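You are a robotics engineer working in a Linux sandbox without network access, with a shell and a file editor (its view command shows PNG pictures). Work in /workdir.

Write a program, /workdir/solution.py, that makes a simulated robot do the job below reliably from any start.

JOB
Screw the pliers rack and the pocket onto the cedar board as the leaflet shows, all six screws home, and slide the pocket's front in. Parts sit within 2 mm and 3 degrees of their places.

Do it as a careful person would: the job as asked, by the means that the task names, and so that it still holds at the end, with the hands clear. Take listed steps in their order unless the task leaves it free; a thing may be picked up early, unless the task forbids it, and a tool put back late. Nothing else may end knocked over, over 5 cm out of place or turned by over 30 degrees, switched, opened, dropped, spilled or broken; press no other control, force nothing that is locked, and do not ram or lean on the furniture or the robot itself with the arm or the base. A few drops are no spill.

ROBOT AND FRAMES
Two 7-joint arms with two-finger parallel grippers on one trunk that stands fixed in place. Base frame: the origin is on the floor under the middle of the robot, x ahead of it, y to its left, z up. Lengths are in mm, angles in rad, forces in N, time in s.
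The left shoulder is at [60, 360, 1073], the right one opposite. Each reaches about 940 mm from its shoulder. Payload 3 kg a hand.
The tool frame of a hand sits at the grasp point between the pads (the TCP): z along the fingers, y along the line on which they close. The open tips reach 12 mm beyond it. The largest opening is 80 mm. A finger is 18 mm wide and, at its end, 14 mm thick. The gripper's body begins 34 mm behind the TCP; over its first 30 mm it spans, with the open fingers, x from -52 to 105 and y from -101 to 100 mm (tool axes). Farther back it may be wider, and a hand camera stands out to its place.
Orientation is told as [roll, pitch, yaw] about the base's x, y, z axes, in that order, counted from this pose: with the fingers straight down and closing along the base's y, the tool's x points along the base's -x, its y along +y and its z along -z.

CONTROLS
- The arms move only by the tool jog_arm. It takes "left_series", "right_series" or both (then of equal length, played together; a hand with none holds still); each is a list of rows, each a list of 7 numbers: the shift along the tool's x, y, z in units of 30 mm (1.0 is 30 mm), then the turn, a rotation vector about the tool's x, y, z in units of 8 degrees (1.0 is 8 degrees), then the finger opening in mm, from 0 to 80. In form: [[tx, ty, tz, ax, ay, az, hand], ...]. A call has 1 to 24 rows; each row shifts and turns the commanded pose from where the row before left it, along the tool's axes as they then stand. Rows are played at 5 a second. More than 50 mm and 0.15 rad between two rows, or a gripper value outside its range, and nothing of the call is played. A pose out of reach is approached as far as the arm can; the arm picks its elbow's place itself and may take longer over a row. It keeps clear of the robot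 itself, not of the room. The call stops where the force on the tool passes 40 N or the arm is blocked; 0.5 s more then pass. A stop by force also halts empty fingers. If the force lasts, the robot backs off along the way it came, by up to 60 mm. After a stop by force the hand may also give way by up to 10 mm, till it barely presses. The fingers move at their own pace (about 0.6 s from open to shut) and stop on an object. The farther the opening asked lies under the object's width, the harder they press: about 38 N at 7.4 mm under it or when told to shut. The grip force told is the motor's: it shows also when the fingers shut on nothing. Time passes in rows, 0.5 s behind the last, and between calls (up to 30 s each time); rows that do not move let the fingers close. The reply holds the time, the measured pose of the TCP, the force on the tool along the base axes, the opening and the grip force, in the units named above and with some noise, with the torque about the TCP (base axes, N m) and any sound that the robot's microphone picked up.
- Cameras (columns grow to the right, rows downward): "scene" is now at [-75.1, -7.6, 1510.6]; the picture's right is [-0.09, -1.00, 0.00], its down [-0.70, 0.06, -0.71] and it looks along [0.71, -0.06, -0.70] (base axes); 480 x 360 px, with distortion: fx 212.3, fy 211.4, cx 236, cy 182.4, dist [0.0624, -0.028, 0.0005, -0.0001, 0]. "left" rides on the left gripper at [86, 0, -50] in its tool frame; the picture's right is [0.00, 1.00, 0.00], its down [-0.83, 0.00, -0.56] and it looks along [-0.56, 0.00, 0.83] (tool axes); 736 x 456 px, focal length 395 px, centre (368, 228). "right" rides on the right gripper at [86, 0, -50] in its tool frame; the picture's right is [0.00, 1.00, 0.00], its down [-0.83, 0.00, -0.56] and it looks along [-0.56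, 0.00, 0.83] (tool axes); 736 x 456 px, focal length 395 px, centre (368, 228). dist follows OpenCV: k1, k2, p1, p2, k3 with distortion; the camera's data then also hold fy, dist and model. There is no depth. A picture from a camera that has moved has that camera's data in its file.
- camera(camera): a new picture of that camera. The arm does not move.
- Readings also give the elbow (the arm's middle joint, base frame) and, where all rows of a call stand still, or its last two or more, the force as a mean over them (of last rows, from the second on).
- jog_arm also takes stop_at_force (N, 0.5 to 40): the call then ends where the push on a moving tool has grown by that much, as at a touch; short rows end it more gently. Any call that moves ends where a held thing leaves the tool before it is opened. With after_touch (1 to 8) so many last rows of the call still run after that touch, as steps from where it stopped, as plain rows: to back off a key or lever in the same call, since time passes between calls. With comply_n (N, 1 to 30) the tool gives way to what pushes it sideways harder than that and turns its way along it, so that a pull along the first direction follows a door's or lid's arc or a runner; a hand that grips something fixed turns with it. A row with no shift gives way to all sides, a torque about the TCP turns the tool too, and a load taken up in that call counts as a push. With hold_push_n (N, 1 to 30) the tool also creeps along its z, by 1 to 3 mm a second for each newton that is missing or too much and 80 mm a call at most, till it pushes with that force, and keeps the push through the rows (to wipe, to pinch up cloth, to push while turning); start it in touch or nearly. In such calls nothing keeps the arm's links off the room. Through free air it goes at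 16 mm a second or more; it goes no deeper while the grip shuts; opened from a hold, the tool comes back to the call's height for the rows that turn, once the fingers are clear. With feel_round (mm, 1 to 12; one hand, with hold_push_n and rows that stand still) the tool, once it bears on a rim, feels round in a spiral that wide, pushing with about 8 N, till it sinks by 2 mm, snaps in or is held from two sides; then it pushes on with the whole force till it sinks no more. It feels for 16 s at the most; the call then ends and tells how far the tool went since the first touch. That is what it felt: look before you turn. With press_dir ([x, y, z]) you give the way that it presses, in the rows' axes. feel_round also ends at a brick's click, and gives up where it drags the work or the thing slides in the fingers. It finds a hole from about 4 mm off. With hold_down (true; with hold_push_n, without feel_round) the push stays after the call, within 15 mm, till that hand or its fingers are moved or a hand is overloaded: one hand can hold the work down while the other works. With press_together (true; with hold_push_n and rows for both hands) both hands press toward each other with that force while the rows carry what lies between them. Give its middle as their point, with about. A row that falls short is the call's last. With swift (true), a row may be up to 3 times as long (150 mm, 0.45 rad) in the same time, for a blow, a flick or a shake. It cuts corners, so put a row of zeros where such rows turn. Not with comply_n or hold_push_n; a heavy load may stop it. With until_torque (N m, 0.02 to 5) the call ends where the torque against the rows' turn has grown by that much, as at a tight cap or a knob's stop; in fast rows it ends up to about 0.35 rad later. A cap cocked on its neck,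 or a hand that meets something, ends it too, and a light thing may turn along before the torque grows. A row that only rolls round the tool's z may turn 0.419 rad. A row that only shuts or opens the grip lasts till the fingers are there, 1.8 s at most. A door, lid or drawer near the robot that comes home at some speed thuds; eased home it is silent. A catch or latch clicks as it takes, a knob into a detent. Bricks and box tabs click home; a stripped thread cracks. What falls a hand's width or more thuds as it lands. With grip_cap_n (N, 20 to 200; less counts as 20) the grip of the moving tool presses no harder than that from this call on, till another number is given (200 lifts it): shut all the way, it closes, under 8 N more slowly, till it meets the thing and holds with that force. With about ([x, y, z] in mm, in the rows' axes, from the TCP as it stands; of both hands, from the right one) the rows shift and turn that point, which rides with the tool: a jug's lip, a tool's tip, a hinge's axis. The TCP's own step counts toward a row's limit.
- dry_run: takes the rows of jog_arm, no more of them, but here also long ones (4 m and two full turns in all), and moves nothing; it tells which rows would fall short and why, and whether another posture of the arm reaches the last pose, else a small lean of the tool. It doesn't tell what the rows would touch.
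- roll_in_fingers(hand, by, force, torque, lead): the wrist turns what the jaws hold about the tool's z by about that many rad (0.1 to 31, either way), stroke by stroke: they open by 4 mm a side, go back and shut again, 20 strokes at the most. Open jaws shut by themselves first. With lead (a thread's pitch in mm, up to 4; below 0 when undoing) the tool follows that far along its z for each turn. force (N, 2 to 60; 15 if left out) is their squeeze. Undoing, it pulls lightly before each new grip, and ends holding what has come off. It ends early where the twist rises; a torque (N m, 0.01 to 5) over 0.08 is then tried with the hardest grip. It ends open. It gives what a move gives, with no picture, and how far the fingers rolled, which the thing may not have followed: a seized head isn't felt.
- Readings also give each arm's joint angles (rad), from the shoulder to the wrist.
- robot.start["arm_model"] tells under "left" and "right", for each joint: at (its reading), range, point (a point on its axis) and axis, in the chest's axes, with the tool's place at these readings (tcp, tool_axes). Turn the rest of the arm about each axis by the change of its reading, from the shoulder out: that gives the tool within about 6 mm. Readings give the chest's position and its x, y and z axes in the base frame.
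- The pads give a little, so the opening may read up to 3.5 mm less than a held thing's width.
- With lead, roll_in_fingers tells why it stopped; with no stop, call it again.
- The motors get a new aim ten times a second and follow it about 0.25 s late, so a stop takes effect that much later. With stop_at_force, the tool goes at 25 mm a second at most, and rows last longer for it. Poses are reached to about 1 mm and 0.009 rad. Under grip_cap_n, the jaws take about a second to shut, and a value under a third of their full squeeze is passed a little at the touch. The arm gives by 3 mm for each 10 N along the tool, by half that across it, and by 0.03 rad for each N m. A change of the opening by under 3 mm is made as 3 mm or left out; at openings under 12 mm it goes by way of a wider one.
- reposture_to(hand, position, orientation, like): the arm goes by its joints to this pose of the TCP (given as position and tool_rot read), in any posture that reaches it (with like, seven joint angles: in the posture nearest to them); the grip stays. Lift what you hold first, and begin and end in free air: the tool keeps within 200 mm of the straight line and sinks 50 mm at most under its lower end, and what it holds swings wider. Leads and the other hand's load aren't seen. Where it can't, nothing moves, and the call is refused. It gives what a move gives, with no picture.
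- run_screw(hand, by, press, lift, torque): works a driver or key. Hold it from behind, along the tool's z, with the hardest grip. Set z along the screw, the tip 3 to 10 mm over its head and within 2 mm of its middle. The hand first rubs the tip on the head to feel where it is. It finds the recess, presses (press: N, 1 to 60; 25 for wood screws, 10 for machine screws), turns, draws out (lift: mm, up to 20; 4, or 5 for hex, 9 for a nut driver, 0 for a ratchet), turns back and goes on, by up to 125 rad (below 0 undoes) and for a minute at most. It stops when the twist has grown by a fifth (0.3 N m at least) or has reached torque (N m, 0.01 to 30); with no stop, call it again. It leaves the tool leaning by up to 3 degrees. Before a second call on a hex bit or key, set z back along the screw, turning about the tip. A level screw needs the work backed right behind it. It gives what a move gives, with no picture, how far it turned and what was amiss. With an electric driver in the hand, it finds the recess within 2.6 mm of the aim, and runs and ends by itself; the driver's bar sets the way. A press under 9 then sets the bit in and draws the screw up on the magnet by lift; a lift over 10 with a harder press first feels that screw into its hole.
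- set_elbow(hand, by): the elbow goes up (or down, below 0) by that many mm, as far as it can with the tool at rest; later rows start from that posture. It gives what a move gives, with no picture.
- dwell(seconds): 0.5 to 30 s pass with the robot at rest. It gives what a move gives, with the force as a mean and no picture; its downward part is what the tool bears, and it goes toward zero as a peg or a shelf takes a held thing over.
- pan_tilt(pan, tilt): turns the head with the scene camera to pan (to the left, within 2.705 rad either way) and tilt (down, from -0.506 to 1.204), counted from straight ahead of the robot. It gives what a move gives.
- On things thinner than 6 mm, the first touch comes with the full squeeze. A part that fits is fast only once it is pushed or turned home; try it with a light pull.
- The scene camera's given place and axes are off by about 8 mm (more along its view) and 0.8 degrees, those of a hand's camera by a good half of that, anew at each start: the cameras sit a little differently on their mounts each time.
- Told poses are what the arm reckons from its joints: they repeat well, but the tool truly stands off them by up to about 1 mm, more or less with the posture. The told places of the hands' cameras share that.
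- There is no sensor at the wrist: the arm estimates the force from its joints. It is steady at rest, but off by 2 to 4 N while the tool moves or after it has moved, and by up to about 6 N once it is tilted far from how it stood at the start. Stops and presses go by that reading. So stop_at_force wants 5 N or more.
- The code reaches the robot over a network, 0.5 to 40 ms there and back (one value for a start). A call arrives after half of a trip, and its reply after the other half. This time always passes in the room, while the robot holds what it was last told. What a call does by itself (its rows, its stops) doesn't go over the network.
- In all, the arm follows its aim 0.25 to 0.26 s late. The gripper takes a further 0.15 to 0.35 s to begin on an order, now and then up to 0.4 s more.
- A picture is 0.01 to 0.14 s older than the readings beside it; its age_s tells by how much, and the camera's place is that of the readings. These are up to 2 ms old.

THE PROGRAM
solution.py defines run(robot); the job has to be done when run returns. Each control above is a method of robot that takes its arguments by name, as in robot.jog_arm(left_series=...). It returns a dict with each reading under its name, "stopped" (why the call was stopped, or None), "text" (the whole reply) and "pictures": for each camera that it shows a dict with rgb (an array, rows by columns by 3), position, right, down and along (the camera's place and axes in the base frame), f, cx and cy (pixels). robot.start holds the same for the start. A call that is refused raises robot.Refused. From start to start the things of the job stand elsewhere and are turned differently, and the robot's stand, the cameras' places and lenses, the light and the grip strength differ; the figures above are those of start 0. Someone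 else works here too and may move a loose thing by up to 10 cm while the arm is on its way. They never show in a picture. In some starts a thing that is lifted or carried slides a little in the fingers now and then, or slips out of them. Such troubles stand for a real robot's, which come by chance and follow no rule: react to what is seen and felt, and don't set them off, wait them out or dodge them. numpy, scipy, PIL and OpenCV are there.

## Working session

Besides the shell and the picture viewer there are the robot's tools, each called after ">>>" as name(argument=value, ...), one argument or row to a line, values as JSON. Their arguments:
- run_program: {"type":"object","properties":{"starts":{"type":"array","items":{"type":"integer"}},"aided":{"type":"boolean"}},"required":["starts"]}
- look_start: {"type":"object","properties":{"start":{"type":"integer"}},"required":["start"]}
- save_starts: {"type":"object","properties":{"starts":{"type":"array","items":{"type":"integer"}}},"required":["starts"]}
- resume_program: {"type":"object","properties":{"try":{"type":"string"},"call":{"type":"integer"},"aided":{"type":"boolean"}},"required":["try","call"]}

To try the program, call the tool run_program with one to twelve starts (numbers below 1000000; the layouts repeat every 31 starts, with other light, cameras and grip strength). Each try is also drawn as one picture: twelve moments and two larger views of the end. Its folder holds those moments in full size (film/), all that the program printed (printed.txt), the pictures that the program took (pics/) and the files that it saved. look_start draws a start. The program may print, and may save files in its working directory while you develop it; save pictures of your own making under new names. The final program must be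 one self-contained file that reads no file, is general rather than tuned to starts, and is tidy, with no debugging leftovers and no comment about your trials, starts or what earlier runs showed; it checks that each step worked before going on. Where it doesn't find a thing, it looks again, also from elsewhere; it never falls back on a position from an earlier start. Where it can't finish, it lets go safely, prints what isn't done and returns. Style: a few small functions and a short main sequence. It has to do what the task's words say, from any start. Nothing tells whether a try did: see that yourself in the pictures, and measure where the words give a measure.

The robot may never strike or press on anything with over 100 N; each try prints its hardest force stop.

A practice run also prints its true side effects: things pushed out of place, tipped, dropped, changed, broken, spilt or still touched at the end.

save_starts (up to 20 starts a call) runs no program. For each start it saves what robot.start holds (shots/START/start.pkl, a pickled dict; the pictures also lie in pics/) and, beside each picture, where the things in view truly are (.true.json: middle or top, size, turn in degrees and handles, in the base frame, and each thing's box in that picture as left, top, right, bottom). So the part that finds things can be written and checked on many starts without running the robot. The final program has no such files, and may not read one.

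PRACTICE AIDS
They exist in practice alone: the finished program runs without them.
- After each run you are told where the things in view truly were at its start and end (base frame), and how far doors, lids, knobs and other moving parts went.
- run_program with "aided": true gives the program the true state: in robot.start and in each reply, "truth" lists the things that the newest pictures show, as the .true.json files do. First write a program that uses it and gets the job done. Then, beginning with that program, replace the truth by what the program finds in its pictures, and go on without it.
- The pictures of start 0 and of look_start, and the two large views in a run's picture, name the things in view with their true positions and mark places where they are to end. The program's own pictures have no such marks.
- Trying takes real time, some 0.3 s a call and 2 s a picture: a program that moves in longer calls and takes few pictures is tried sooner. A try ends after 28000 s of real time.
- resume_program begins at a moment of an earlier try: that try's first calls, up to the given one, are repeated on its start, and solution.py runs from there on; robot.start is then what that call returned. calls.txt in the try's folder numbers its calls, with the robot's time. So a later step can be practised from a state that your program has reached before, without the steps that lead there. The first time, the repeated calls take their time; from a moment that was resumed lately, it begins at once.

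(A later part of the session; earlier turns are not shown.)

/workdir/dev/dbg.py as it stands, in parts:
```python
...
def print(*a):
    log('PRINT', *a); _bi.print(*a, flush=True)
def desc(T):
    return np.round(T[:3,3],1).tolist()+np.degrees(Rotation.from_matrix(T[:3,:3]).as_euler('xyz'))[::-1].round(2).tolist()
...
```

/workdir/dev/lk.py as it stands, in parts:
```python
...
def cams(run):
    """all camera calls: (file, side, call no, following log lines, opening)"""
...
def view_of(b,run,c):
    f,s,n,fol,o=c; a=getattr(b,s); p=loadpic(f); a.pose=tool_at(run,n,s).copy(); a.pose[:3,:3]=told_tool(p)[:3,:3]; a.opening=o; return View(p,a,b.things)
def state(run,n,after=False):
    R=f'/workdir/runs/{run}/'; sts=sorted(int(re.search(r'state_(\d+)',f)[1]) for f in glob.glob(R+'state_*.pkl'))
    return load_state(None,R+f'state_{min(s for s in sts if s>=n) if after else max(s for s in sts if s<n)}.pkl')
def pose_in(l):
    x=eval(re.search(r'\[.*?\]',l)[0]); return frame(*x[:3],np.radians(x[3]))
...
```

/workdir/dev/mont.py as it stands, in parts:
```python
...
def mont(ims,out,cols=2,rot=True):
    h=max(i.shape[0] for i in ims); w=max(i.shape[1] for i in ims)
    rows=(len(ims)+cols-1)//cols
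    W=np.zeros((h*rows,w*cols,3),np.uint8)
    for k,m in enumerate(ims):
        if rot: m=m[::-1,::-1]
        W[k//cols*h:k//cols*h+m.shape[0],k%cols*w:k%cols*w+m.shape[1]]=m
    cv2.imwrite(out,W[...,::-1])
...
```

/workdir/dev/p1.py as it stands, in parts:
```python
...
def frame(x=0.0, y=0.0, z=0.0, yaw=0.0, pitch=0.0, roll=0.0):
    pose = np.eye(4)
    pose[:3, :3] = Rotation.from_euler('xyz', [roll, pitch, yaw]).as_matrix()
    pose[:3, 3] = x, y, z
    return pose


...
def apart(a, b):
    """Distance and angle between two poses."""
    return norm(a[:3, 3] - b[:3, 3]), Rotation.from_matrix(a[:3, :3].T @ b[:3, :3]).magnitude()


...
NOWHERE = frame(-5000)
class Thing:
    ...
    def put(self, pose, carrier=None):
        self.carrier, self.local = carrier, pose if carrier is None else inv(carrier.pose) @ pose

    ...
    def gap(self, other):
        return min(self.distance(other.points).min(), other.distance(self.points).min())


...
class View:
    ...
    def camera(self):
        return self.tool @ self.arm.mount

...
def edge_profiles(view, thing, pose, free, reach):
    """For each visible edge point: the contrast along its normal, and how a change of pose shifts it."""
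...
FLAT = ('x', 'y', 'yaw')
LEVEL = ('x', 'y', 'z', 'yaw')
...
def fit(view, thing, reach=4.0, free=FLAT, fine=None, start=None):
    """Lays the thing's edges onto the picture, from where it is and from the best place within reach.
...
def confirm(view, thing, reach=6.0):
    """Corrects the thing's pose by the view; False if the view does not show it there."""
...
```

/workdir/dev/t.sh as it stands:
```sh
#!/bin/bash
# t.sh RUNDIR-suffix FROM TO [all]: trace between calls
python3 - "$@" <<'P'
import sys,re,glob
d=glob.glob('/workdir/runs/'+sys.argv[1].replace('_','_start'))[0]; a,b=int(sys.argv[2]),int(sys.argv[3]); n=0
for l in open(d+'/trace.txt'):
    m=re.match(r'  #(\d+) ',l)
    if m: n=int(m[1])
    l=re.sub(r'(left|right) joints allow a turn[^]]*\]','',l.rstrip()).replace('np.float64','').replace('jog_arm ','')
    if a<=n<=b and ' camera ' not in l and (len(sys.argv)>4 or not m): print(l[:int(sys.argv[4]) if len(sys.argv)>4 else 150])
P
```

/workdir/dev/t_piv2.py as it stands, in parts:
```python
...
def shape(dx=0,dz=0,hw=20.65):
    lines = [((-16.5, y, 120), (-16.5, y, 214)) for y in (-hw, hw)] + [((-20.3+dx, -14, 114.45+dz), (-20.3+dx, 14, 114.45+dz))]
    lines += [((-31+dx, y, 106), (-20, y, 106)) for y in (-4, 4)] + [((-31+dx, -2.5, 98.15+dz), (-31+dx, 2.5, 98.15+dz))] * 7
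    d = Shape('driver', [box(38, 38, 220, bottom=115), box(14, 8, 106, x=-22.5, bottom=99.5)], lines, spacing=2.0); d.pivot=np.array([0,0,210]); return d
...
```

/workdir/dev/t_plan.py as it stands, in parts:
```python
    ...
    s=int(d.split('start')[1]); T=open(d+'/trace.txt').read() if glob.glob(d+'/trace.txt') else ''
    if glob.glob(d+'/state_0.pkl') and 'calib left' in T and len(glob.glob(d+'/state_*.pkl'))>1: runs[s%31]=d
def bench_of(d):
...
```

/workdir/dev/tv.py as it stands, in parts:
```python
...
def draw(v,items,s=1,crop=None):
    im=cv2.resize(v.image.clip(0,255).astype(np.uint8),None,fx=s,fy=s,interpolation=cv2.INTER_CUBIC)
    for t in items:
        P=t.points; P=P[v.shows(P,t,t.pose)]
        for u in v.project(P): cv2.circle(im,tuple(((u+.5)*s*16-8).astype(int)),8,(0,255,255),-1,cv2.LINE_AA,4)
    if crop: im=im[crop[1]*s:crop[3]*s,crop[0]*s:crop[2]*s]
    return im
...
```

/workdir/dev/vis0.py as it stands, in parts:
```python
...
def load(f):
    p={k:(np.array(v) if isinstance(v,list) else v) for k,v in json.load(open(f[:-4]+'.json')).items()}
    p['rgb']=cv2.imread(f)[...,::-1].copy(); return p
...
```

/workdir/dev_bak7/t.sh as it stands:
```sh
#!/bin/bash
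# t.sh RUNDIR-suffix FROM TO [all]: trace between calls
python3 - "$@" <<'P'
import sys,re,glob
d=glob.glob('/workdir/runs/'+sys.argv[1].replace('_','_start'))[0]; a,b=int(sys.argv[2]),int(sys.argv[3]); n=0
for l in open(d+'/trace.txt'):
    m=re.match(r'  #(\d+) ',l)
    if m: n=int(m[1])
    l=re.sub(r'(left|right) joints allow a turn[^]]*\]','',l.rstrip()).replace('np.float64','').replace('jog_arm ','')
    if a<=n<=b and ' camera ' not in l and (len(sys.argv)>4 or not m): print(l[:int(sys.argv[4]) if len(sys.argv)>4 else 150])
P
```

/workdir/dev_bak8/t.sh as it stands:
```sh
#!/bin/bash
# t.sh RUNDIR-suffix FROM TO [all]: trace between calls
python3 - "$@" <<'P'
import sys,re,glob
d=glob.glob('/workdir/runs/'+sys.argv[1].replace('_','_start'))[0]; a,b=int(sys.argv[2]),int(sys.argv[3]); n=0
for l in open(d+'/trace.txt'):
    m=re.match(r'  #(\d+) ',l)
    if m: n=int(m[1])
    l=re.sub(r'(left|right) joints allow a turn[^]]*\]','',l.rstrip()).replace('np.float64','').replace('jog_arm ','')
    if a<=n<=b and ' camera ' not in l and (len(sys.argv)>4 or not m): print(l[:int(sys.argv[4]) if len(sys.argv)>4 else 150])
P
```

```bash
cd /workdir; dev/t.sh 052_186 28 52 210; cd dev; python3 lk.py 052_186 36 41 42 43 44 49
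```

```text
  #29 {'left': 10} t=50.2 | [744.7, -27.6, 879.1] [0.0, 0.0, -0.148] F[-2.5, 1.6, -0.6] T[-0.1, -0.32, 0.03] o80.0 g0.0 J[0.5, 1.0, 0.0, 0.9, -0.0, 1.2, 0.4] 
calib left 18 [-2.12, 4.63, -3.54, 0.45, -1.31, 1.06, -0.38, -0.72, -0.72, 0.11] [0.08 0.14 0.21]
  #31 {'left': 10, 'right': 10} t=53.4 | [559.9, 140.3, 1080.2] [0.002, 0.002, -0.002] F[-1.7, 1.5, 0.2] T[-0.03, -0.16, -0.04] o80.0 g0.0 J[0.4, -0.0, 0.0, 2.1, -0.0, 1.1, 0.4] | [559.3, -140.0, 1081.3] [0.002
confirm board [776.8, -88.2, 741.3, -78.45] [1.59 0.   0.95 0.85]
confirm screw stand [765.4, -352.1, 740.0, -78.31] [4.8  0.   0.99 0.78]
confirm pliers bar [597.6, -123.6, 740.0, -110.33] [7.53 0.   0.93 0.85]
confirm pocket front [832.3, 322.8, 740.0, -22.16] [6.39 0.   0.93 0.91]
confirm spacer [645.8, 144.3, 740.0, 11.41] [5.99 0.   0.95 0.95]
confirm spacer [651.7, 246.4, 740.0, 26.09] [5.07 0.   0.96 0.95]
confirm grooved block [763.6, 198.5, 740.0, -165.5] [1.305e+01 1.000e-02 9.800e-01 9.600e-01]
confirm grooved block [913.7, 144.1, 740.0, -14.4] [7.27 0.01 0.77 0.95]
lane [776.8, -88.2, 740.0, -78.45, 0.0, 0.0] [640.0, 20.0, 740.0, -78.0, 0.0, 0.0] 18.66794182627575
  #34 {'right': 11} t=56.9 | [560.3, -451.2, 1079.5] [-0.002, 0.005, -0.003] F[-1.4, 0.0, -0.4] T[0.03, -0.1, -0.05] o80.0 g0.0 J[-0.1, -0.1, -0.1, 2.2, -0.0, 1.1, -0.2] 
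  #35 {'left': 18} t=61.5 | [597.9, -124.2, 800.5] [-0.003, 0.0, -1.925] F[-2.4, 0.6, 0.2] T[0.04, -0.26, -0.12] o48.0 g0.1 J[0.5, 0.9, 0.2, 1.4, -0.3, 0.8, -1.1] 
confirm pliers bar [587.5, -126.0, 740.0, -110.15] [10.38  0.    0.6   0.39]
  #37 {'left': 4} t=62.9 | [587.6, -125.7, 780.1] [-0.003, 0.0, -1.925] F[-2.4, 0.8, 0.0] T[-0.05, -0.24, -0.01] o48.0 g0.2 J[0.6, 0.9, 0.2, 1.4, -0.3, 0.8, -1.0] 
   settle [-0.11 -0.28 -0.1 ] 0.1
  #38 {'left': 4} t=64.2 | [587.4, -126.2, 761.2] [0.005, 0.002, -1.917] F[-2.2, 1.1, 1.1] T[0.03, -0.13, 0.09] o48.0 g0.2 J[0.6, 1.0, 0.2, 1.4, -0.3, 0.8, -1.0] 
  #39 {'left': 5, 'stop_at_force': 15} t=65.8 | [587.9, -126.1, 755.0] [-0.003, 0.0, -1.925] F[-2.9, 1.4, -0.2] T[-0.1, -0.18, 0.05] o48.0 g0.1 J[0.6, 1.0, 0.2, 1.4, -0.3, 0.8, -1.0] 
  #40 {'left': 4} t=67.5 | [587.9, -126.1, 754.9] [-0.003, 0.0, -1.925] F[-3.1, 1.4, 0.0] T[-0.07, -0.19, 0.01] o23.2 g35.6 J[0.6, 1.0, 0.2, 1.4, -0.3, 0.8, -1.0] 
grasp [2.1, 0.4, 0.0, -1.61, 0.0, 0.0] [2.1, 0.1, 0.1, -1.42, 0.09, 0.17] 0.11
  #42 {'left': 6} t=69.3 | [587.3, -126.4, 794.6] [-0.003, 0.0, -1.925] F[-2.4, -0.2, -1.6] T[0.24, -0.16, -0.13] o23.2 g36.2 J[0.5, 0.9, 0.2, 1.4, -0.3, 0.8, -1.0] 
put down pliers bar [660.0, 340.0, 740.0, 0.0, 0.0, 0.0]
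  #43 {'left': 24} t=74.9 | [660.0, 340.4, 792.6] [-0.002, -0.002, -0.007] F[-1.8, 1.0, 0.5] T[0.04, -0.23, 0.0] o23.2 g35.6 J[0.2, 0.6, -0.2, 2.0, 0.2, 0.5, -0.1] 
hold pliers bar [-0.1, 0.3, -0.4, 0.35, -0.07, -0.02] 0.08 0.1
PRINT Trying to get ready: the pliers bar is not seen in the fingers.
STATE 44
=== STEP get ready
  #45 {'left': 7} t=76.9 | [659.6, 341.0, 870.1] [-0.002, 0.0, 0.001] F[-1.4, -0.6, 0.6] T[0.17, -0.1, -0.12] o23.2 g35.9 J[0.2, 0.4, -0.2, 2.0, 0.1, 0.7, -0.1] 
  #46 {'right': 2} t=77.9 | [560.4, -450.7, 1079.6] [-0.002, 0.005, -0.002] F[0.3, -2.2, 1.3] T[0.2, -0.04, 0.04] o80.0 g0.0 J[-0.1, -0.1, -0.1, 2.2, -0.0, 1.1, -0.2] 
  #47 {'left': 7, 'right': 7} t=79.8 | [559.9, 381.3, 1060.7] [-0.002, -0.002, 0.001] F[-2.9, 0.4, 0.0] T[-0.04, -0.2, -0.17] o23.2 g36.2 J[0.2, -0.1, -0.2, 2.2, -0.0, 1.0, -0.0] | [559.8, -379.6, 1060.2] [0.00
confirm board [777.6, -88.0, 740.8, -78.39] [1.03 0.   0.86 0.84]
confirm tool block [899.1, -433.9, 740.0, -95.0] [4.45 0.01 0.96 0.75]
confirm screw stand [766.1, -351.7, 740.0, -78.26] [0.82 0.   1.   0.77]
confirm spacer [645.7, 144.6, 740.0, 11.61] [0.41 0.   0.96 0.92]
confirm spacer [651.6, 246.5, 740.0, 26.13] [0.2  0.   0.96 0.97]
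confirm grooved block [763.6, 198.3, 740.0, -165.6] [0.23 0.   0.79 0.96]
  #50 {'right': 5} t=81.9 | [559.8, -450.4, 1080.4] [-0.004, 0.005, 0.005] F[-0.2, -2.2, -1.6] T[0.16, 0.09, -0.01] o80.0 g0.0 J[-0.1, -0.1, -0.1, 2.2, -0.0, 1.1, -0.2] 
put down pliers bar [580.0, 380.0, 740.0, -90.0, 0.0, 0.0]
  #51 {'left': 17} t=85.9 | [580.1, 379.2, 793.9] [-0.001, -0.004, -1.569] F[-2.2, 0.0, 1.6] T[0.14, -0.21, -0.1] o23.2 g35.9 J[0.1, 0.4, -0.1, 2.3, 0.2, 0.4, -1.7] 
hold pliers bar [-0.2, 0.2, -0.8, 0.28, 0.56, -0.16] 0.1 0.08
PRINT Trying to get ready: the pliers bar is not seen in the fingers.
STATE 52
=== STEP get ready
36 s/044_left.png ['confirm pliers bar [587.5, -126.0, 740.0, -110.15] [10.38  0.    0.6   0.39] ']
41 s/050_left.png ['grasp [2.1, 0.4, 0.0, -1.61, 0.0, 0.0] [2.1, 0.1, 0.1, -1.42, 0.09, 0.17] 0.11']
44 s/055_left.png ['hold pliers bar [-0.1, 0.3, -0.4, 0.35, -0.07, -0.02] 0.08 0.1', 'PRINT Trying to get ready: the pliers bar is not seen in the fingers.']
49 /060_right.png ['confirm board [777.6, -88.0, 740.8, -78.39] [1.03 0.   0.86 0.84] ', 'confirm tool block [899.1, -433.9, 740.0, -95.0] [4.45 0.01 0.96 0.75] ']
```

View /workdir/pics/m.png

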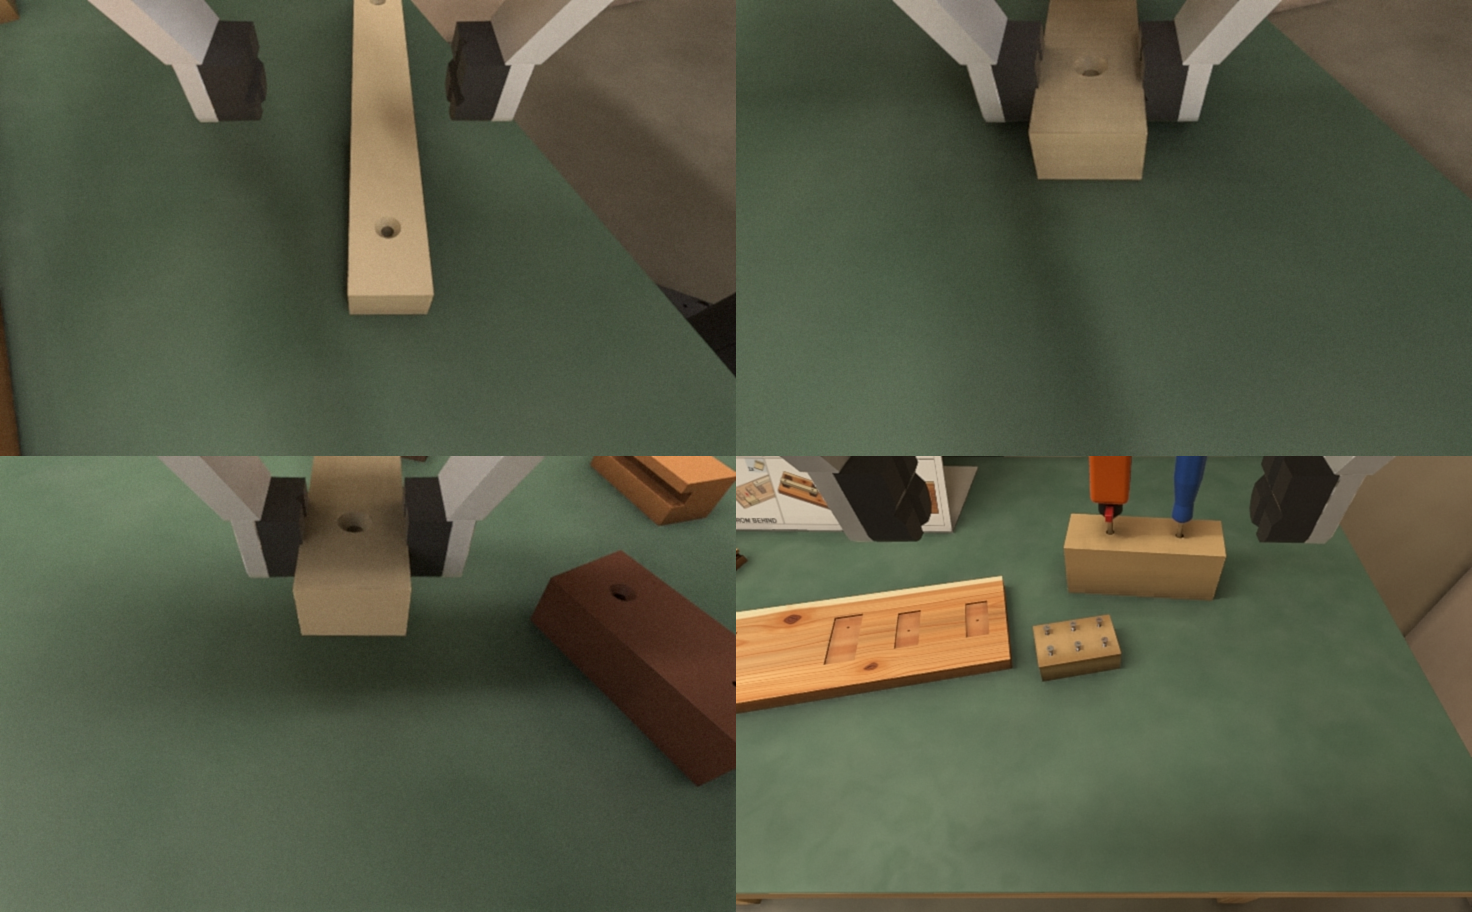

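```bash
cd /workdir/dev; cat > t_weak.py <<'P'
from lk import *
import collections,pickle
def hits(view,thing,pose,free=FLAT,window=1.5):
    contrast, shifts, changed = edge_profiles(view, thing, pose, free, 0)
    offsets = (np.arange(contrast.shape[1]) - contrast.shape[1] // 2) / 2
    left, mid, right = contrast[:, :-2], contrast[:, 1:-1], contrast[:, 2:]
    peaks = (mid >= left) & (mid > right) & (np.abs(offsets[1:-1]) <= window) & (mid>0.018)
    h=peaks.any(1); w=shifts[:,:2]**2
    return h.mean(), (h@w/w.sum(0))
out=[]
for d in sorted(glob.glob('/workdir/runs/052_*')+glob.glob('/workdir/runs/050_*')):
    run=d.split('/')[-1]
    for c in cams(run):
        ls=[l for l in c[3] if re.match('confirm (spacer|pliers|grooved|pocket|screw|tool)',l) and 'SIDE' not in l]
        if len(ls)!=1 or len([l for l in c[3] if l.startswith('confirm')])>1 or c[2]<32: continue
        l=ls[0]; b=state(run,c[2]); b2=state(run,c[2],after=True) if glob.glob(d+'/state_*') and c[2]<max(int(re.search(r'state_(\d+)',f)[1]) for f in glob.glob(d+'/state_*')) else b
        if not b.left.calibrated: b=b2
        v=view_of(b,run,c); name=re.match(r'confirm ([a-z ]+) \[',l)[1]; p=pose_in(l)
        t=min((t for t in b.things if t.kind.name==name),key=lambda t:apart(t.pose,p)[0]); t.put(p); t.shape=t.kind; t.known=True
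        for o in b.things:
            if o is not t and o.carrier is None and o.local is not NOWHERE and t.gap(o)<0 and o is not b.board: o.put(NOWHERE)
        nums=[float(x) for x in l[l.rindex('[')+1:l.rindex(']')].split()]
        try: m,w=hits(v,t,p)
        except Setback: continue
        row=dict(run=run,n=c[2],name=name,dist=norm(v.camera[:3,3]-p[:3,3]),logged=nums,true=(m,*w),fake=[])
        if name not in('screw stand','tool block'):
          for dx in (-60,-30,-16,16,30,60):
            t.put(p@frame(dx))
            if confirm(v,t,8) and apart(t.pose,p)[0]>3:
                try: m,w=hits(v,t,t.pose); row['fake'].append((dx,round(apart(t.pose,p)[0]),m,*w))
                except Setback: pass
        out.append(row)
pickle.dump(out,open('/tmp/weak.pkl','wb'))
for name in set(r['name'] for r in out):
    R=[r for r in out if r['name']==name and r['logged'][2]>=.45 and r['logged'][2]+r['logged'][3]>=.9]
    w=np.array([min(r['true'][1:]) for r in R]); F=[f for r in R for f in r['fake']]
    print(name,len(R),'true weakest pct',np.percentile(w,[0,2,10,50]).round(2),'false accepts',len(F),'of',6*len(R), np.percentile([min(f[3:]) for f in F],[10,50,90,100]).round(2) if F else '')
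    print('    low',[(r['run'][4:],r['n'],np.round(r['true'],2).tolist(),r['logged'][2:]) for r in R if min(r['true'][1:])<.45][:6])
P
time python3 t_weak.py; grep -h "^grasp" ../runs/0[45]*/trace.txt | awk '{print $NF}' | sort -n | head -40 | tr '\n' ' '; grep -h "^grasp" ../runs/0[45]*/trace.txt | wc -l
```

```text
screw stand 208 true weakest pct [0.92 0.95 0.98 1.  ] false accepts 0 of 1248 
    low []
spacer 96 true weakest pct [0.82 0.86 0.92 0.98] false accepts 112 of 576 [0.12 0.37 0.48 0.66]
    low []
tool block 35 true weakest pct [0.76 0.82 0.88 0.91] false accepts 0 of 210 
    low []
pocket front 43 true weakest pct [0.46 0.5  0.56 0.89] false accepts 41 of 258 [0.38 0.54 0.69 0.78]
    low []
grooved block 132 true weakest pct [0.65 0.67 0.84 0.96] false accepts 110 of 792 [0.15 0.24 0.36 0.47]
    low []
pliers bar 31 true weakest pct [0.   0.11 0.23 0.8 ] false accepts 171 of 186 [0.   0.09 0.34 1.  ]
    low [('start158', 36, [0.59, 0.31, 0.5], [0.92, 0.51]), ('start158', 226, [0.64, 0.23, 0.54], [0.97, 0.59]), ('start160', 49, [0.84, 0.19, 0.92], [0.97, 0.5]), ('start164', 230, [0.93, 0.42, 0.93], [0.98, 0.56]), ('start181', 33, [0.9, 0.38, 0.86], [0.92, 0.62]), ('start186', 36, [0.61, 0.0, 0.6], [0.6, 0.39])]
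0.11 0.4 0.4 0.41 0.42 0.42 0.42 0.42 0.42 0.43 0.44 0.44 0.44 0.44 0.44 0.44 0.44 0.44 0.44 0.46 0.46 0.47 0.47 0.47 0.47 0.47 0.47 0.48 0.48 0.49 0.5 0.5 0.5 0.5 0.5 0.5 0.5 0.5 0.5 0.51 578
real	2m5.567s
user	3m57.614s
sys	0m4.203s
```

```bash
cd /workdir/dev; python3 - <<'P'
s=open('t_weak.py').read()
a=s.index('def hits'); b=s.index('out=[]')
s=s[:a]+'''def hits(view,thing,pose):
    pose=fit(view,thing,0,LEVEL,start=pose)[0]
    contrast, shifts, changed = edge_profiles(view, thing, pose, ('x',), 0)
    w=shifts[:,0]**2+1e-9; res=[]
    for k,th in ((7,0.018),(6,0.018),(7,0.03)):
        near=contrast[:,k:-k].max(1); res.append(np.average((near>th)&(near>=contrast[:,k-2:2-k].max(1)),weights=w))
    return 0,res
'''+s[b:]
s=s.replace("if name not in('screw stand','tool block'):","if name not in('screw stand','tool block') and (len(out)%2==0 or name=='pliers bar'):").replace("'/workdir/runs/050_*'","'/workdir/runs/050_*')+glob.glob('/workdir/runs/049_*'")
s=s[:s.index("for name in set")]+'''for name in set(r['name'] for r in out):
  R=[r for r in out if r['name']==name and r['logged'][2]>=.45 and r['logged'][2]+r['logged'][3]>=.9]; F=[f for r in R for f in r['fake']]
  for k in range(3):
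    w=np.array([r['true'][1+k] for r in R])
    print(name,k,len(R),'true lowest',np.sort(w)[:5].round(2),'false',len(F), np.percentile([f[3+k] for f in F],[10,50,75,90,100]).round(2) if F else '')
'''
open('t_weak.py','w').write(s)
P
time python3 t_weak.py
```

```text
grooved block 0 210 true lowest [0.66 0.76 0.78 0.79 0.8 ] false 88 [0.12 0.17 0.21 0.31 0.45]
grooved block 1 210 true lowest [0.8  0.81 0.81 0.81 0.82] false 88 [0.14 0.2  0.23 0.32 0.53]
grooved block 2 210 true lowest [0.64 0.74 0.74 0.75 0.76] false 88 [0.07 0.13 0.16 0.22 0.35]
pocket front 0 68 true lowest [0.31 0.33 0.38 0.43 0.48] false 39 [0.3  0.42 0.53 0.59 0.66]
pocket front 1 68 true lowest [0.31 0.32 0.35 0.35 0.44] false 39 [0.33 0.51 0.59 0.66 0.72]
pocket front 2 68 true lowest [0.29 0.32 0.38 0.43 0.48] false 39 [0.28 0.38 0.52 0.59 0.65]
spacer 0 163 true lowest [0.78 0.83 0.84 0.84 0.84] false 96 [0.12 0.33 0.37 0.44 0.77]
spacer 1 163 true lowest [0.78 0.82 0.83 0.84 0.84] false 96 [0.14 0.34 0.38 0.44 0.77]
spacer 2 163 true lowest [0.78 0.82 0.82 0.82 0.82] false 96 [0.05 0.32 0.34 0.37 0.74]
screw stand 0 334 true lowest [0.77 0.78 0.78 0.79 0.79] false 0 
screw stand 1 334 true lowest [0.77 0.78 0.79 0.79 0.79] false 0 
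screw stand 2 334 true lowest [0.77 0.78 0.78 0.79 0.79] false 0 
pliers bar 0 49 true lowest [0.   0.15 0.16 0.24 0.31] false 278 [0.   0.05 0.11 0.25 1.  ]
pliers bar 1 49 true lowest [0.   0.19 0.24 0.24 0.31] false 278 [0.   0.06 0.12 0.25 1.  ]
pliers bar 2 49 true lowest [0.   0.14 0.15 0.15 0.17] false 278 [0.   0.04 0.1  0.25 1.  ]
tool block 0 55 true lowest [0.73 0.78 0.82 0.82 0.82] false 0 
tool block 1 55 true lowest [0.79 0.82 0.83 0.84 0.85] false 0 
tool block 2 55 true lowest [0.64 0.73 0.76 0.78 0.78] false 0 
real	2m5.983s
user	3m53.024s
sys	0m2.889s
```

```bash
cd /workdir/dev; cat > t_weak2.py <<'P'
from lk import *
out=pickle.load(open('/tmp/weak.pkl','rb')); ims=[]
for name,n in (('pliers bar',5),('pocket front',2)):
  for r in sorted((r for r in out if r['name']==name and r['logged'][2]>=.45 and r['logged'][2]+r['logged'][3]>=.9),key=lambda r:r['true'][1])[(name=='pliers bar'):n]:
    run=r['run']; c=[c for c in cams(run) if c[2]==r['n']][0]; b=state(run,c[2])
    if not b.left.calibrated: b=state(run,c[2],after=True)
    v=view_of(b,run,c); p=pose_in(c[3][0]); t=min((t for t in b.things if t.kind.name==name),key=lambda t:apart(t.pose,p)[0]); t.put(p)
    q,m=fit(v,t,0,LEVEL); t.put(q); print(run,r['n'],c[3][0],np.round(r['true'],2),desc(inv(p)@q),m)
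    ims.append(draw(v,[t]))
mont(ims,'/workdir/pics/m.png',cols=2)
P
python3 t_weak2.py
```

```text
050_start181 33 confirm pliers bar [590.2, 85.3, 740.0, -94.8] [2.89 0.   0.92 0.62]  [0.   0.15 0.24 0.14] [-2.8, 0.1, 1.7, -0.07, 0.0, 0.0] 0.9225806451612903
052_start199 228 confirm pliers bar [659.8, 300.1, 740.0, 0.45] [0.2  0.   0.91 0.5 ]  [0.   0.16 0.19 0.15] [-0.2, 0.0, 0.1, 0.0, 0.0, 0.0] 0.9056603773584906
052_start202 226 confirm pliers bar [600.2, 361.8, 740.0, -89.94] [2.93 0.   0.92 0.68]  [0.   0.24 0.24 0.17] [0.5, 0.0, -0.4, 0.01, 0.0, 0.0] 0.925
052_start202 33 confirm pliers bar [603.1, -66.2, 740.0, -111.16] [2.89 0.   0.91 0.63]  [0.   0.31 0.31 0.17] [0.8, 0.0, -0.5, -0.0, 0.0, 0.0] 0.90625
050_start185 445 confirm pocket front [740.1, 329.6, 740.0, -19.55] [0.37 0.   0.69 0.74]  [0.   0.31 0.32 0.29] [0.1, 0.1, -0.1, -0.0, 0.0, 0.0] 0.6918238993710691
049_start170 549 confirm pocket front [784.8, 368.1, 740.0, -23.34] [0.28 0.   0.69 0.73]  [0.   0.33 0.35 0.32] [0.4, 0.2, -0.7, -0.09, 0.0, 0.0] 0.7232704402515723
```

View /workdir/pics/m.png

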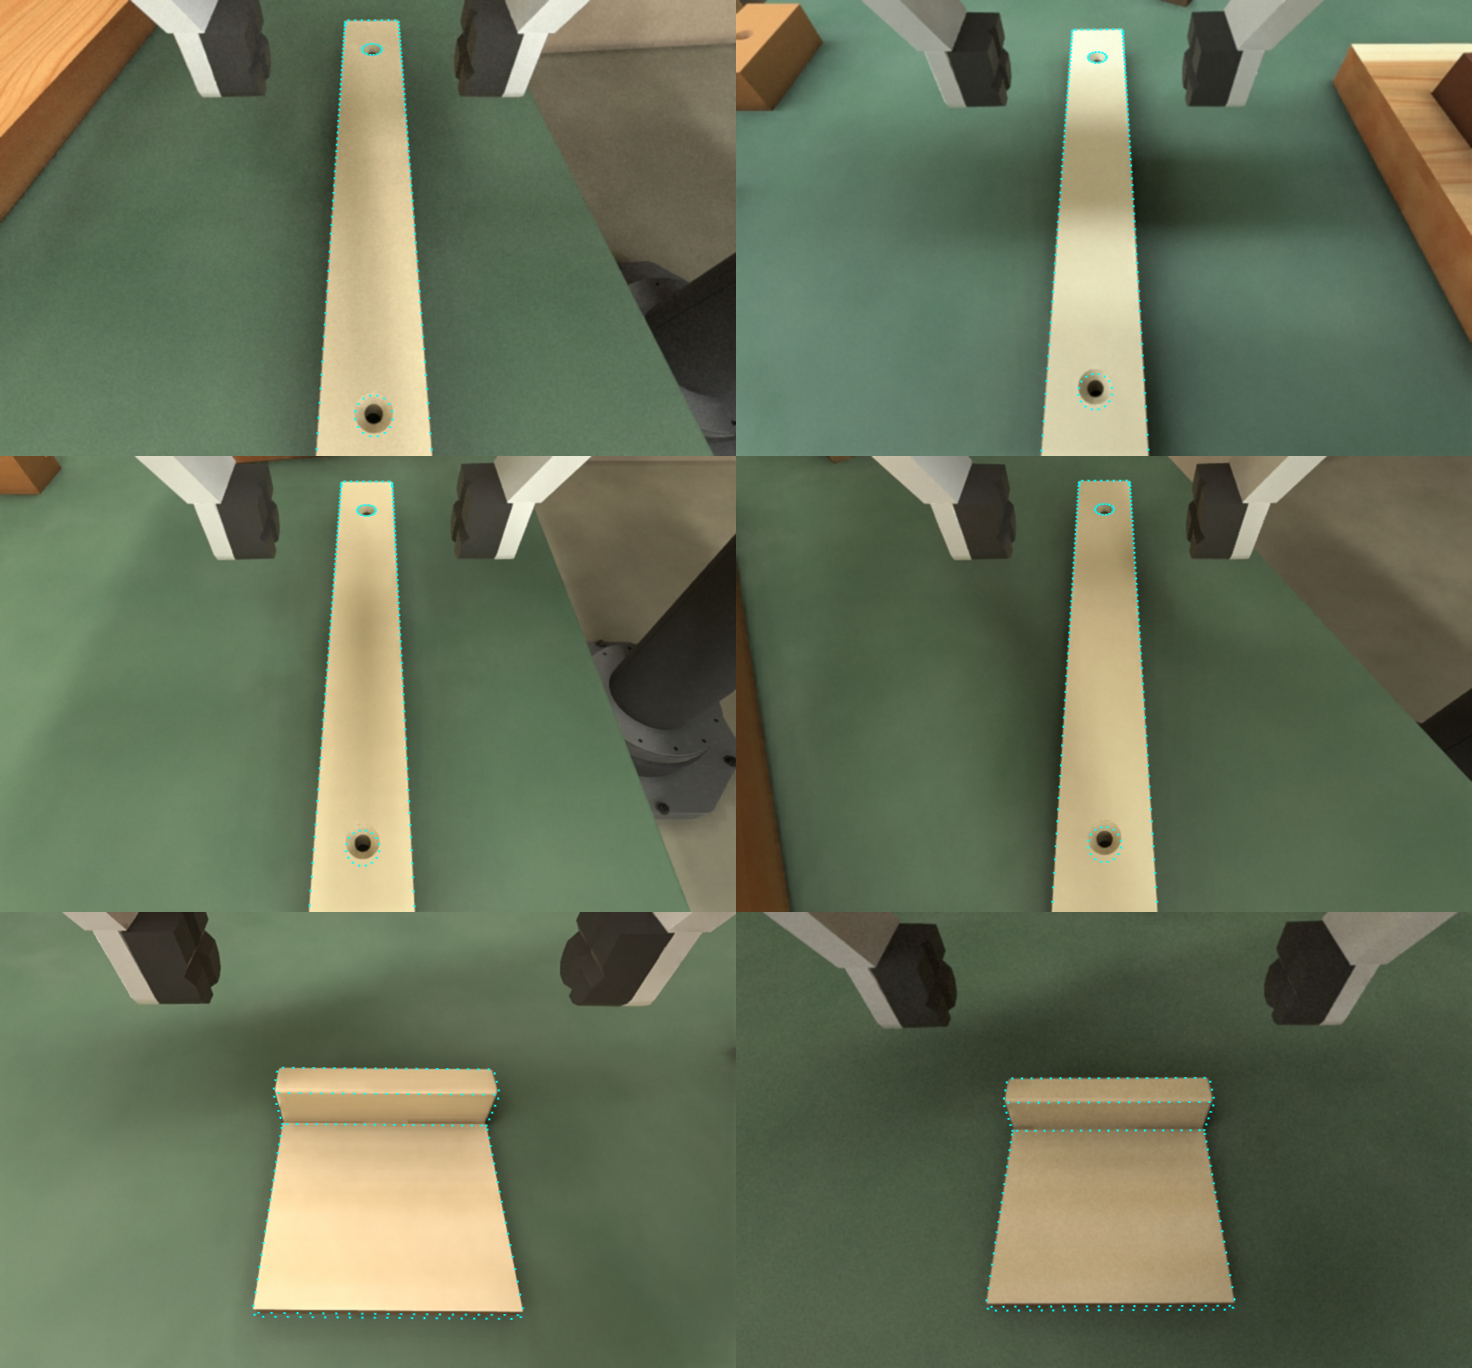

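```bash
cd /workdir/dev; python3 - <<'P'
s=open('t_weak.py').read()
a=s.index('def hits'); b=s.index('out=[]')
s=s[:a]+'''def hits(view,thing,pose):
    contrast, shifts, changed = edge_profiles(view, thing, pose, ('x',), 2.5)
    offsets=np.abs(np.arange(contrast.shape[1])-contrast.shape[1]//2)/2; res=[]
    near=(contrast*(offsets<=1+2.5*np.abs(shifts))).max(1)
    for th in (0.025,0.04,0.06):
        res.append(np.average(near>th,weights=np.abs(shifts[:,0])+1e-9))
    for th in (0.04,0.06):
        res.append(np.average(near>th,weights=(np.abs(shifts[:,0])>0.3*np.abs(shifts).max())+1e-9))
    return 0,res
'''+s[b:]
s=s.replace("for k in range(3)","for k in range(5)").replace("if name not in('screw stand','tool block') and","if name not in('screw stand','tool block') and")
open('t_weak.py','w').write(s)
P
time python3 t_weak.py
```

```text
screw stand 0 334 true lowest [1. 1. 1. 1. 1.] false 0 
screw stand 1 334 true lowest [0.96 0.96 0.96 0.96 0.96] false 0 
screw stand 2 334 true lowest [0.7  0.72 0.73 0.73 0.75] false 0 
screw stand 3 334 true lowest [0.97 0.97 0.97 0.97 0.97] false 0 
screw stand 4 334 true lowest [0.72 0.72 0.72 0.75 0.75] false 0 
grooved block 0 210 true lowest [0.83 0.85 0.88 0.88 0.92] false 88 [0.25 0.35 0.41 0.45 0.63]
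grooved block 1 210 true lowest [0.78 0.81 0.82 0.83 0.84] false 88 [0.2  0.28 0.32 0.38 0.45]
grooved block 2 210 true lowest [0.58 0.59 0.66 0.67 0.68] false 88 [0.12 0.2  0.24 0.28 0.34]
grooved block 3 210 true lowest [0.78 0.82 0.82 0.84 0.84] false 88 [0.2  0.27 0.32 0.38 0.47]
grooved block 4 210 true lowest [0.57 0.61 0.67 0.7  0.7 ] false 88 [0.12 0.19 0.23 0.26 0.38]
spacer 0 163 true lowest [0.79 0.79 0.82 0.93 0.93] false 96 [0.23 0.35 0.41 0.48 0.83]
spacer 1 163 true lowest [0.78 0.79 0.82 0.9  0.9 ] false 96 [0.15 0.3  0.39 0.43 0.75]
spacer 2 163 true lowest [0.71 0.71 0.79 0.8  0.81] false 96 [0.05 0.28 0.36 0.41 0.73]
spacer 3 163 true lowest [0.73 0.78 0.8  0.88 0.88] false 96 [0.17 0.25 0.36 0.43 0.7 ]
spacer 4 163 true lowest [0.66 0.69 0.75 0.78 0.8 ] false 96 [0.08 0.22 0.32 0.39 0.67]
tool block 0 55 true lowest [0.83 0.87 0.87 0.91 0.94] false 0 
tool block 1 55 true lowest [0.76 0.81 0.84 0.87 0.91] false 0 
tool block 2 55 true lowest [0.71 0.73 0.74 0.75 0.76] false 0 
tool block 3 55 true lowest [0.78 0.84 0.84 0.86 0.92] false 0 
tool block 4 55 true lowest [0.73 0.75 0.76 0.78 0.78] false 0 
pocket front 0 68 true lowest [0.87 0.92 0.96 0.97 0.97] false 39 [0.53 0.74 0.79 0.85 0.87]
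pocket front 1 68 true lowest [0.85 0.86 0.88 0.91 0.91] false 39 [0.51 0.69 0.78 0.82 0.85]
pocket front 2 68 true lowest [0.75 0.76 0.76 0.78 0.79] false 39 [0.38 0.6  0.67 0.78 0.84]
pocket front 3 68 true lowest [0.86 0.88 0.88 0.89 0.9 ] false 39 [0.51 0.71 0.77 0.82 0.84]
pocket front 4 68 true lowest [0.69 0.7  0.74 0.74 0.74] false 39 [0.39 0.61 0.67 0.77 0.84]
pliers bar 0 49 true lowest [0.   0.42 0.46 0.64 0.67] false 278 [0.01 0.11 0.31 0.4  1.  ]
pliers bar 1 49 true lowest [0.   0.39 0.46 0.63 0.63] false 278 [0.01 0.1  0.29 0.37 1.  ]
pliers bar 2 49 true lowest [0.   0.34 0.46 0.47 0.52] false 278 [0.01 0.1  0.28 0.35 1.  ]
pliers bar 3 49 true lowest [0.   0.   0.   0.42 0.42] false 278 [0.   0.1  0.31 0.38 1.  ]
pliers bar 4 49 true lowest [0.   0.   0.   0.33 0.42] false 278 [0.   0.1  0.31 0.38 1.  ]
real	1m54.162s
user	3m37.097s
sys	0m2.848s
```

```bash
cd /workdir/dev; python3 - <<'P'
import pickle,numpy as np
out=pickle.load(open('/tmp/weak.pkl','rb'))
R=[r for r in out if r['name']=='pliers bar' and r['logged'][2]>=.45 and r['logged'][2]+r['logged'][3]>=.9]
print([(r['run'][4:],r['n'],round(r['true'][2],2),r['logged']) for r in sorted(R,key=lambda r:r['true'][2])[:7]])
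print([(f[0],f[1],round(f[4],2)) for r in R for f in r['fake'] if f[4]>.42])
print([(f[0],f[1],round(f[4],2)) for r in out if r['name']=='pocket front' for f in r['fake'] if f[4]>.5][:30])
P
sed -i "s/(('pliers bar',5),('pocket front',2))/(('pliers bar',5),)/; s/key=lambda r:r\['true'\]\[1\]/key=lambda r:r['true'][2]/; s/q,m=fit(v,t,0,LEVEL); t.put(q);/q,m=fit(v,t,0,LEVEL);/" t_weak2.py; python3 t_weak2.py
```

```text
[('start186', 36, np.float64(0.0), [10.38, 0.0, 0.6, 0.39]), ('start179', 337, np.float64(0.39), [1.89, 0.0, 0.55, 0.66]), ('start179', 33, np.float64(0.46), [4.36, 0.0, 0.56, 0.54]), ('start158', 226, np.float64(0.63), [1.67, 0.0, 0.97, 0.59]), ('start181', 33, np.float64(0.63), [2.89, 0.0, 0.92, 0.62]), ('start180', 243, np.float64(0.63), [2.81, 0.0, 0.54, 0.63]), ('start158', 36, np.float64(0.63), [2.43, 0.0, 0.92, 0.51])]
[(-60, 70, np.float64(1.0)), (-60, 70, np.float64(1.0)), (-30, 40, np.float64(1.0)), (-16, 26, np.float64(1.0)), (16, 21, np.float64(0.43)), (30, 24, np.float64(0.47)), (-60, 70, np.float64(1.0)), (-30, 40, np.float64(1.0)), (-16, 26, np.float64(1.0)), (-60, 70, np.float64(1.0)), (-30, 40, np.float64(1.0)), (-16, 26, np.float64(1.0)), (16, 20, np.float64(0.43)), (30, 27, np.float64(0.88)), (60, 50, np.float64(0.92)), (16, 19, np.float64(0.43)), (30, 27, np.float64(0.88)), (60, 50, np.float64(0.93)), (16, 19, np.float64(0.43)), (30, 27, np.float64(0.45)), (60, 60, np.float64(0.81)), (-60, 70, np.float64(1.0)), (16, 19, np.float64(0.44))]
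[(-16, 10, np.float64(0.74)), (16, 10, np.float64(0.81)), (16, 10, np.float64(0.66)), (-16, 10, np.float64(0.71)), (16, 10, np.float64(0.83)), (16, 10, np.float64(0.67)), (-16, 10, np.float64(0.62)), (-16, 10, np.float64(0.71)), (16, 10, np.float64(0.81)), (16, 10, np.float64(0.66)), (-16, 11, np.float64(0.69)), (16, 10, np.float64(0.84)), (-16, 10, np.float64(0.53)), (16, 10, np.float64(0.67)), (-16, 10, np.float64(0.62)), (16, 10, np.float64(0.8)), (-16, 10, np.float64(0.53)), (16, 10, np.float64(0.54)), (-16, 10, np.float64(0.53)), (-16, 10, np.float64(0.73)), (16, 10, np.float64(0.8)), (-16, 12, np.float64(0.72)), (16, 10, np.float64(0.82)), (-16, 12, np.float64(0.61)), (16, 10, np.float64(0.84)), (-16, 10, np.float64(0.51)), (16, 10, np.float64(0.57)), (-16, 10, np.float64(0.71)), (-16, 10, np.float64(0.75)), (16, 10, np.float64(0.85))]
049_start179 337 confirm pliers bar [597.4, 303.7, 740.0, -174.54] [1.89 0.   0.55 0.66]  [0.   0.42 0.39 0.34 0.   0.  ] [4.1, -0.2, 2.3, -0.01, 0.0, 0.0] 0.9850746268656716
049_start179 33 confirm pliers bar [593.9, 1.8, 740.0, -68.93] [4.36 0.   0.56 0.54]  [0.   0.46 0.46 0.46 0.   0.  ] [-3.9, -0.3, 2.3, 0.06, 0.0, 0.0] 0.983739837398374
050_start158 226 confirm pliers bar [560.3, 159.9, 740.0, -90.27] [1.67 0.   0.97 0.59]  [0.   0.67 0.63 0.47 0.42 0.33] [-3.2, -0.4, 2.2, -0.02, 0.0, 0.0] 0.967741935483871
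050_start181 33 confirm pliers bar [590.2, 85.3, 740.0, -94.8] [2.89 0.   0.92 0.62]  [0.   0.78 0.63 0.6  0.5  0.5 ] [-2.8, 0.1, 1.7, -0.07, 0.0, 0.0] 0.9225806451612903
```

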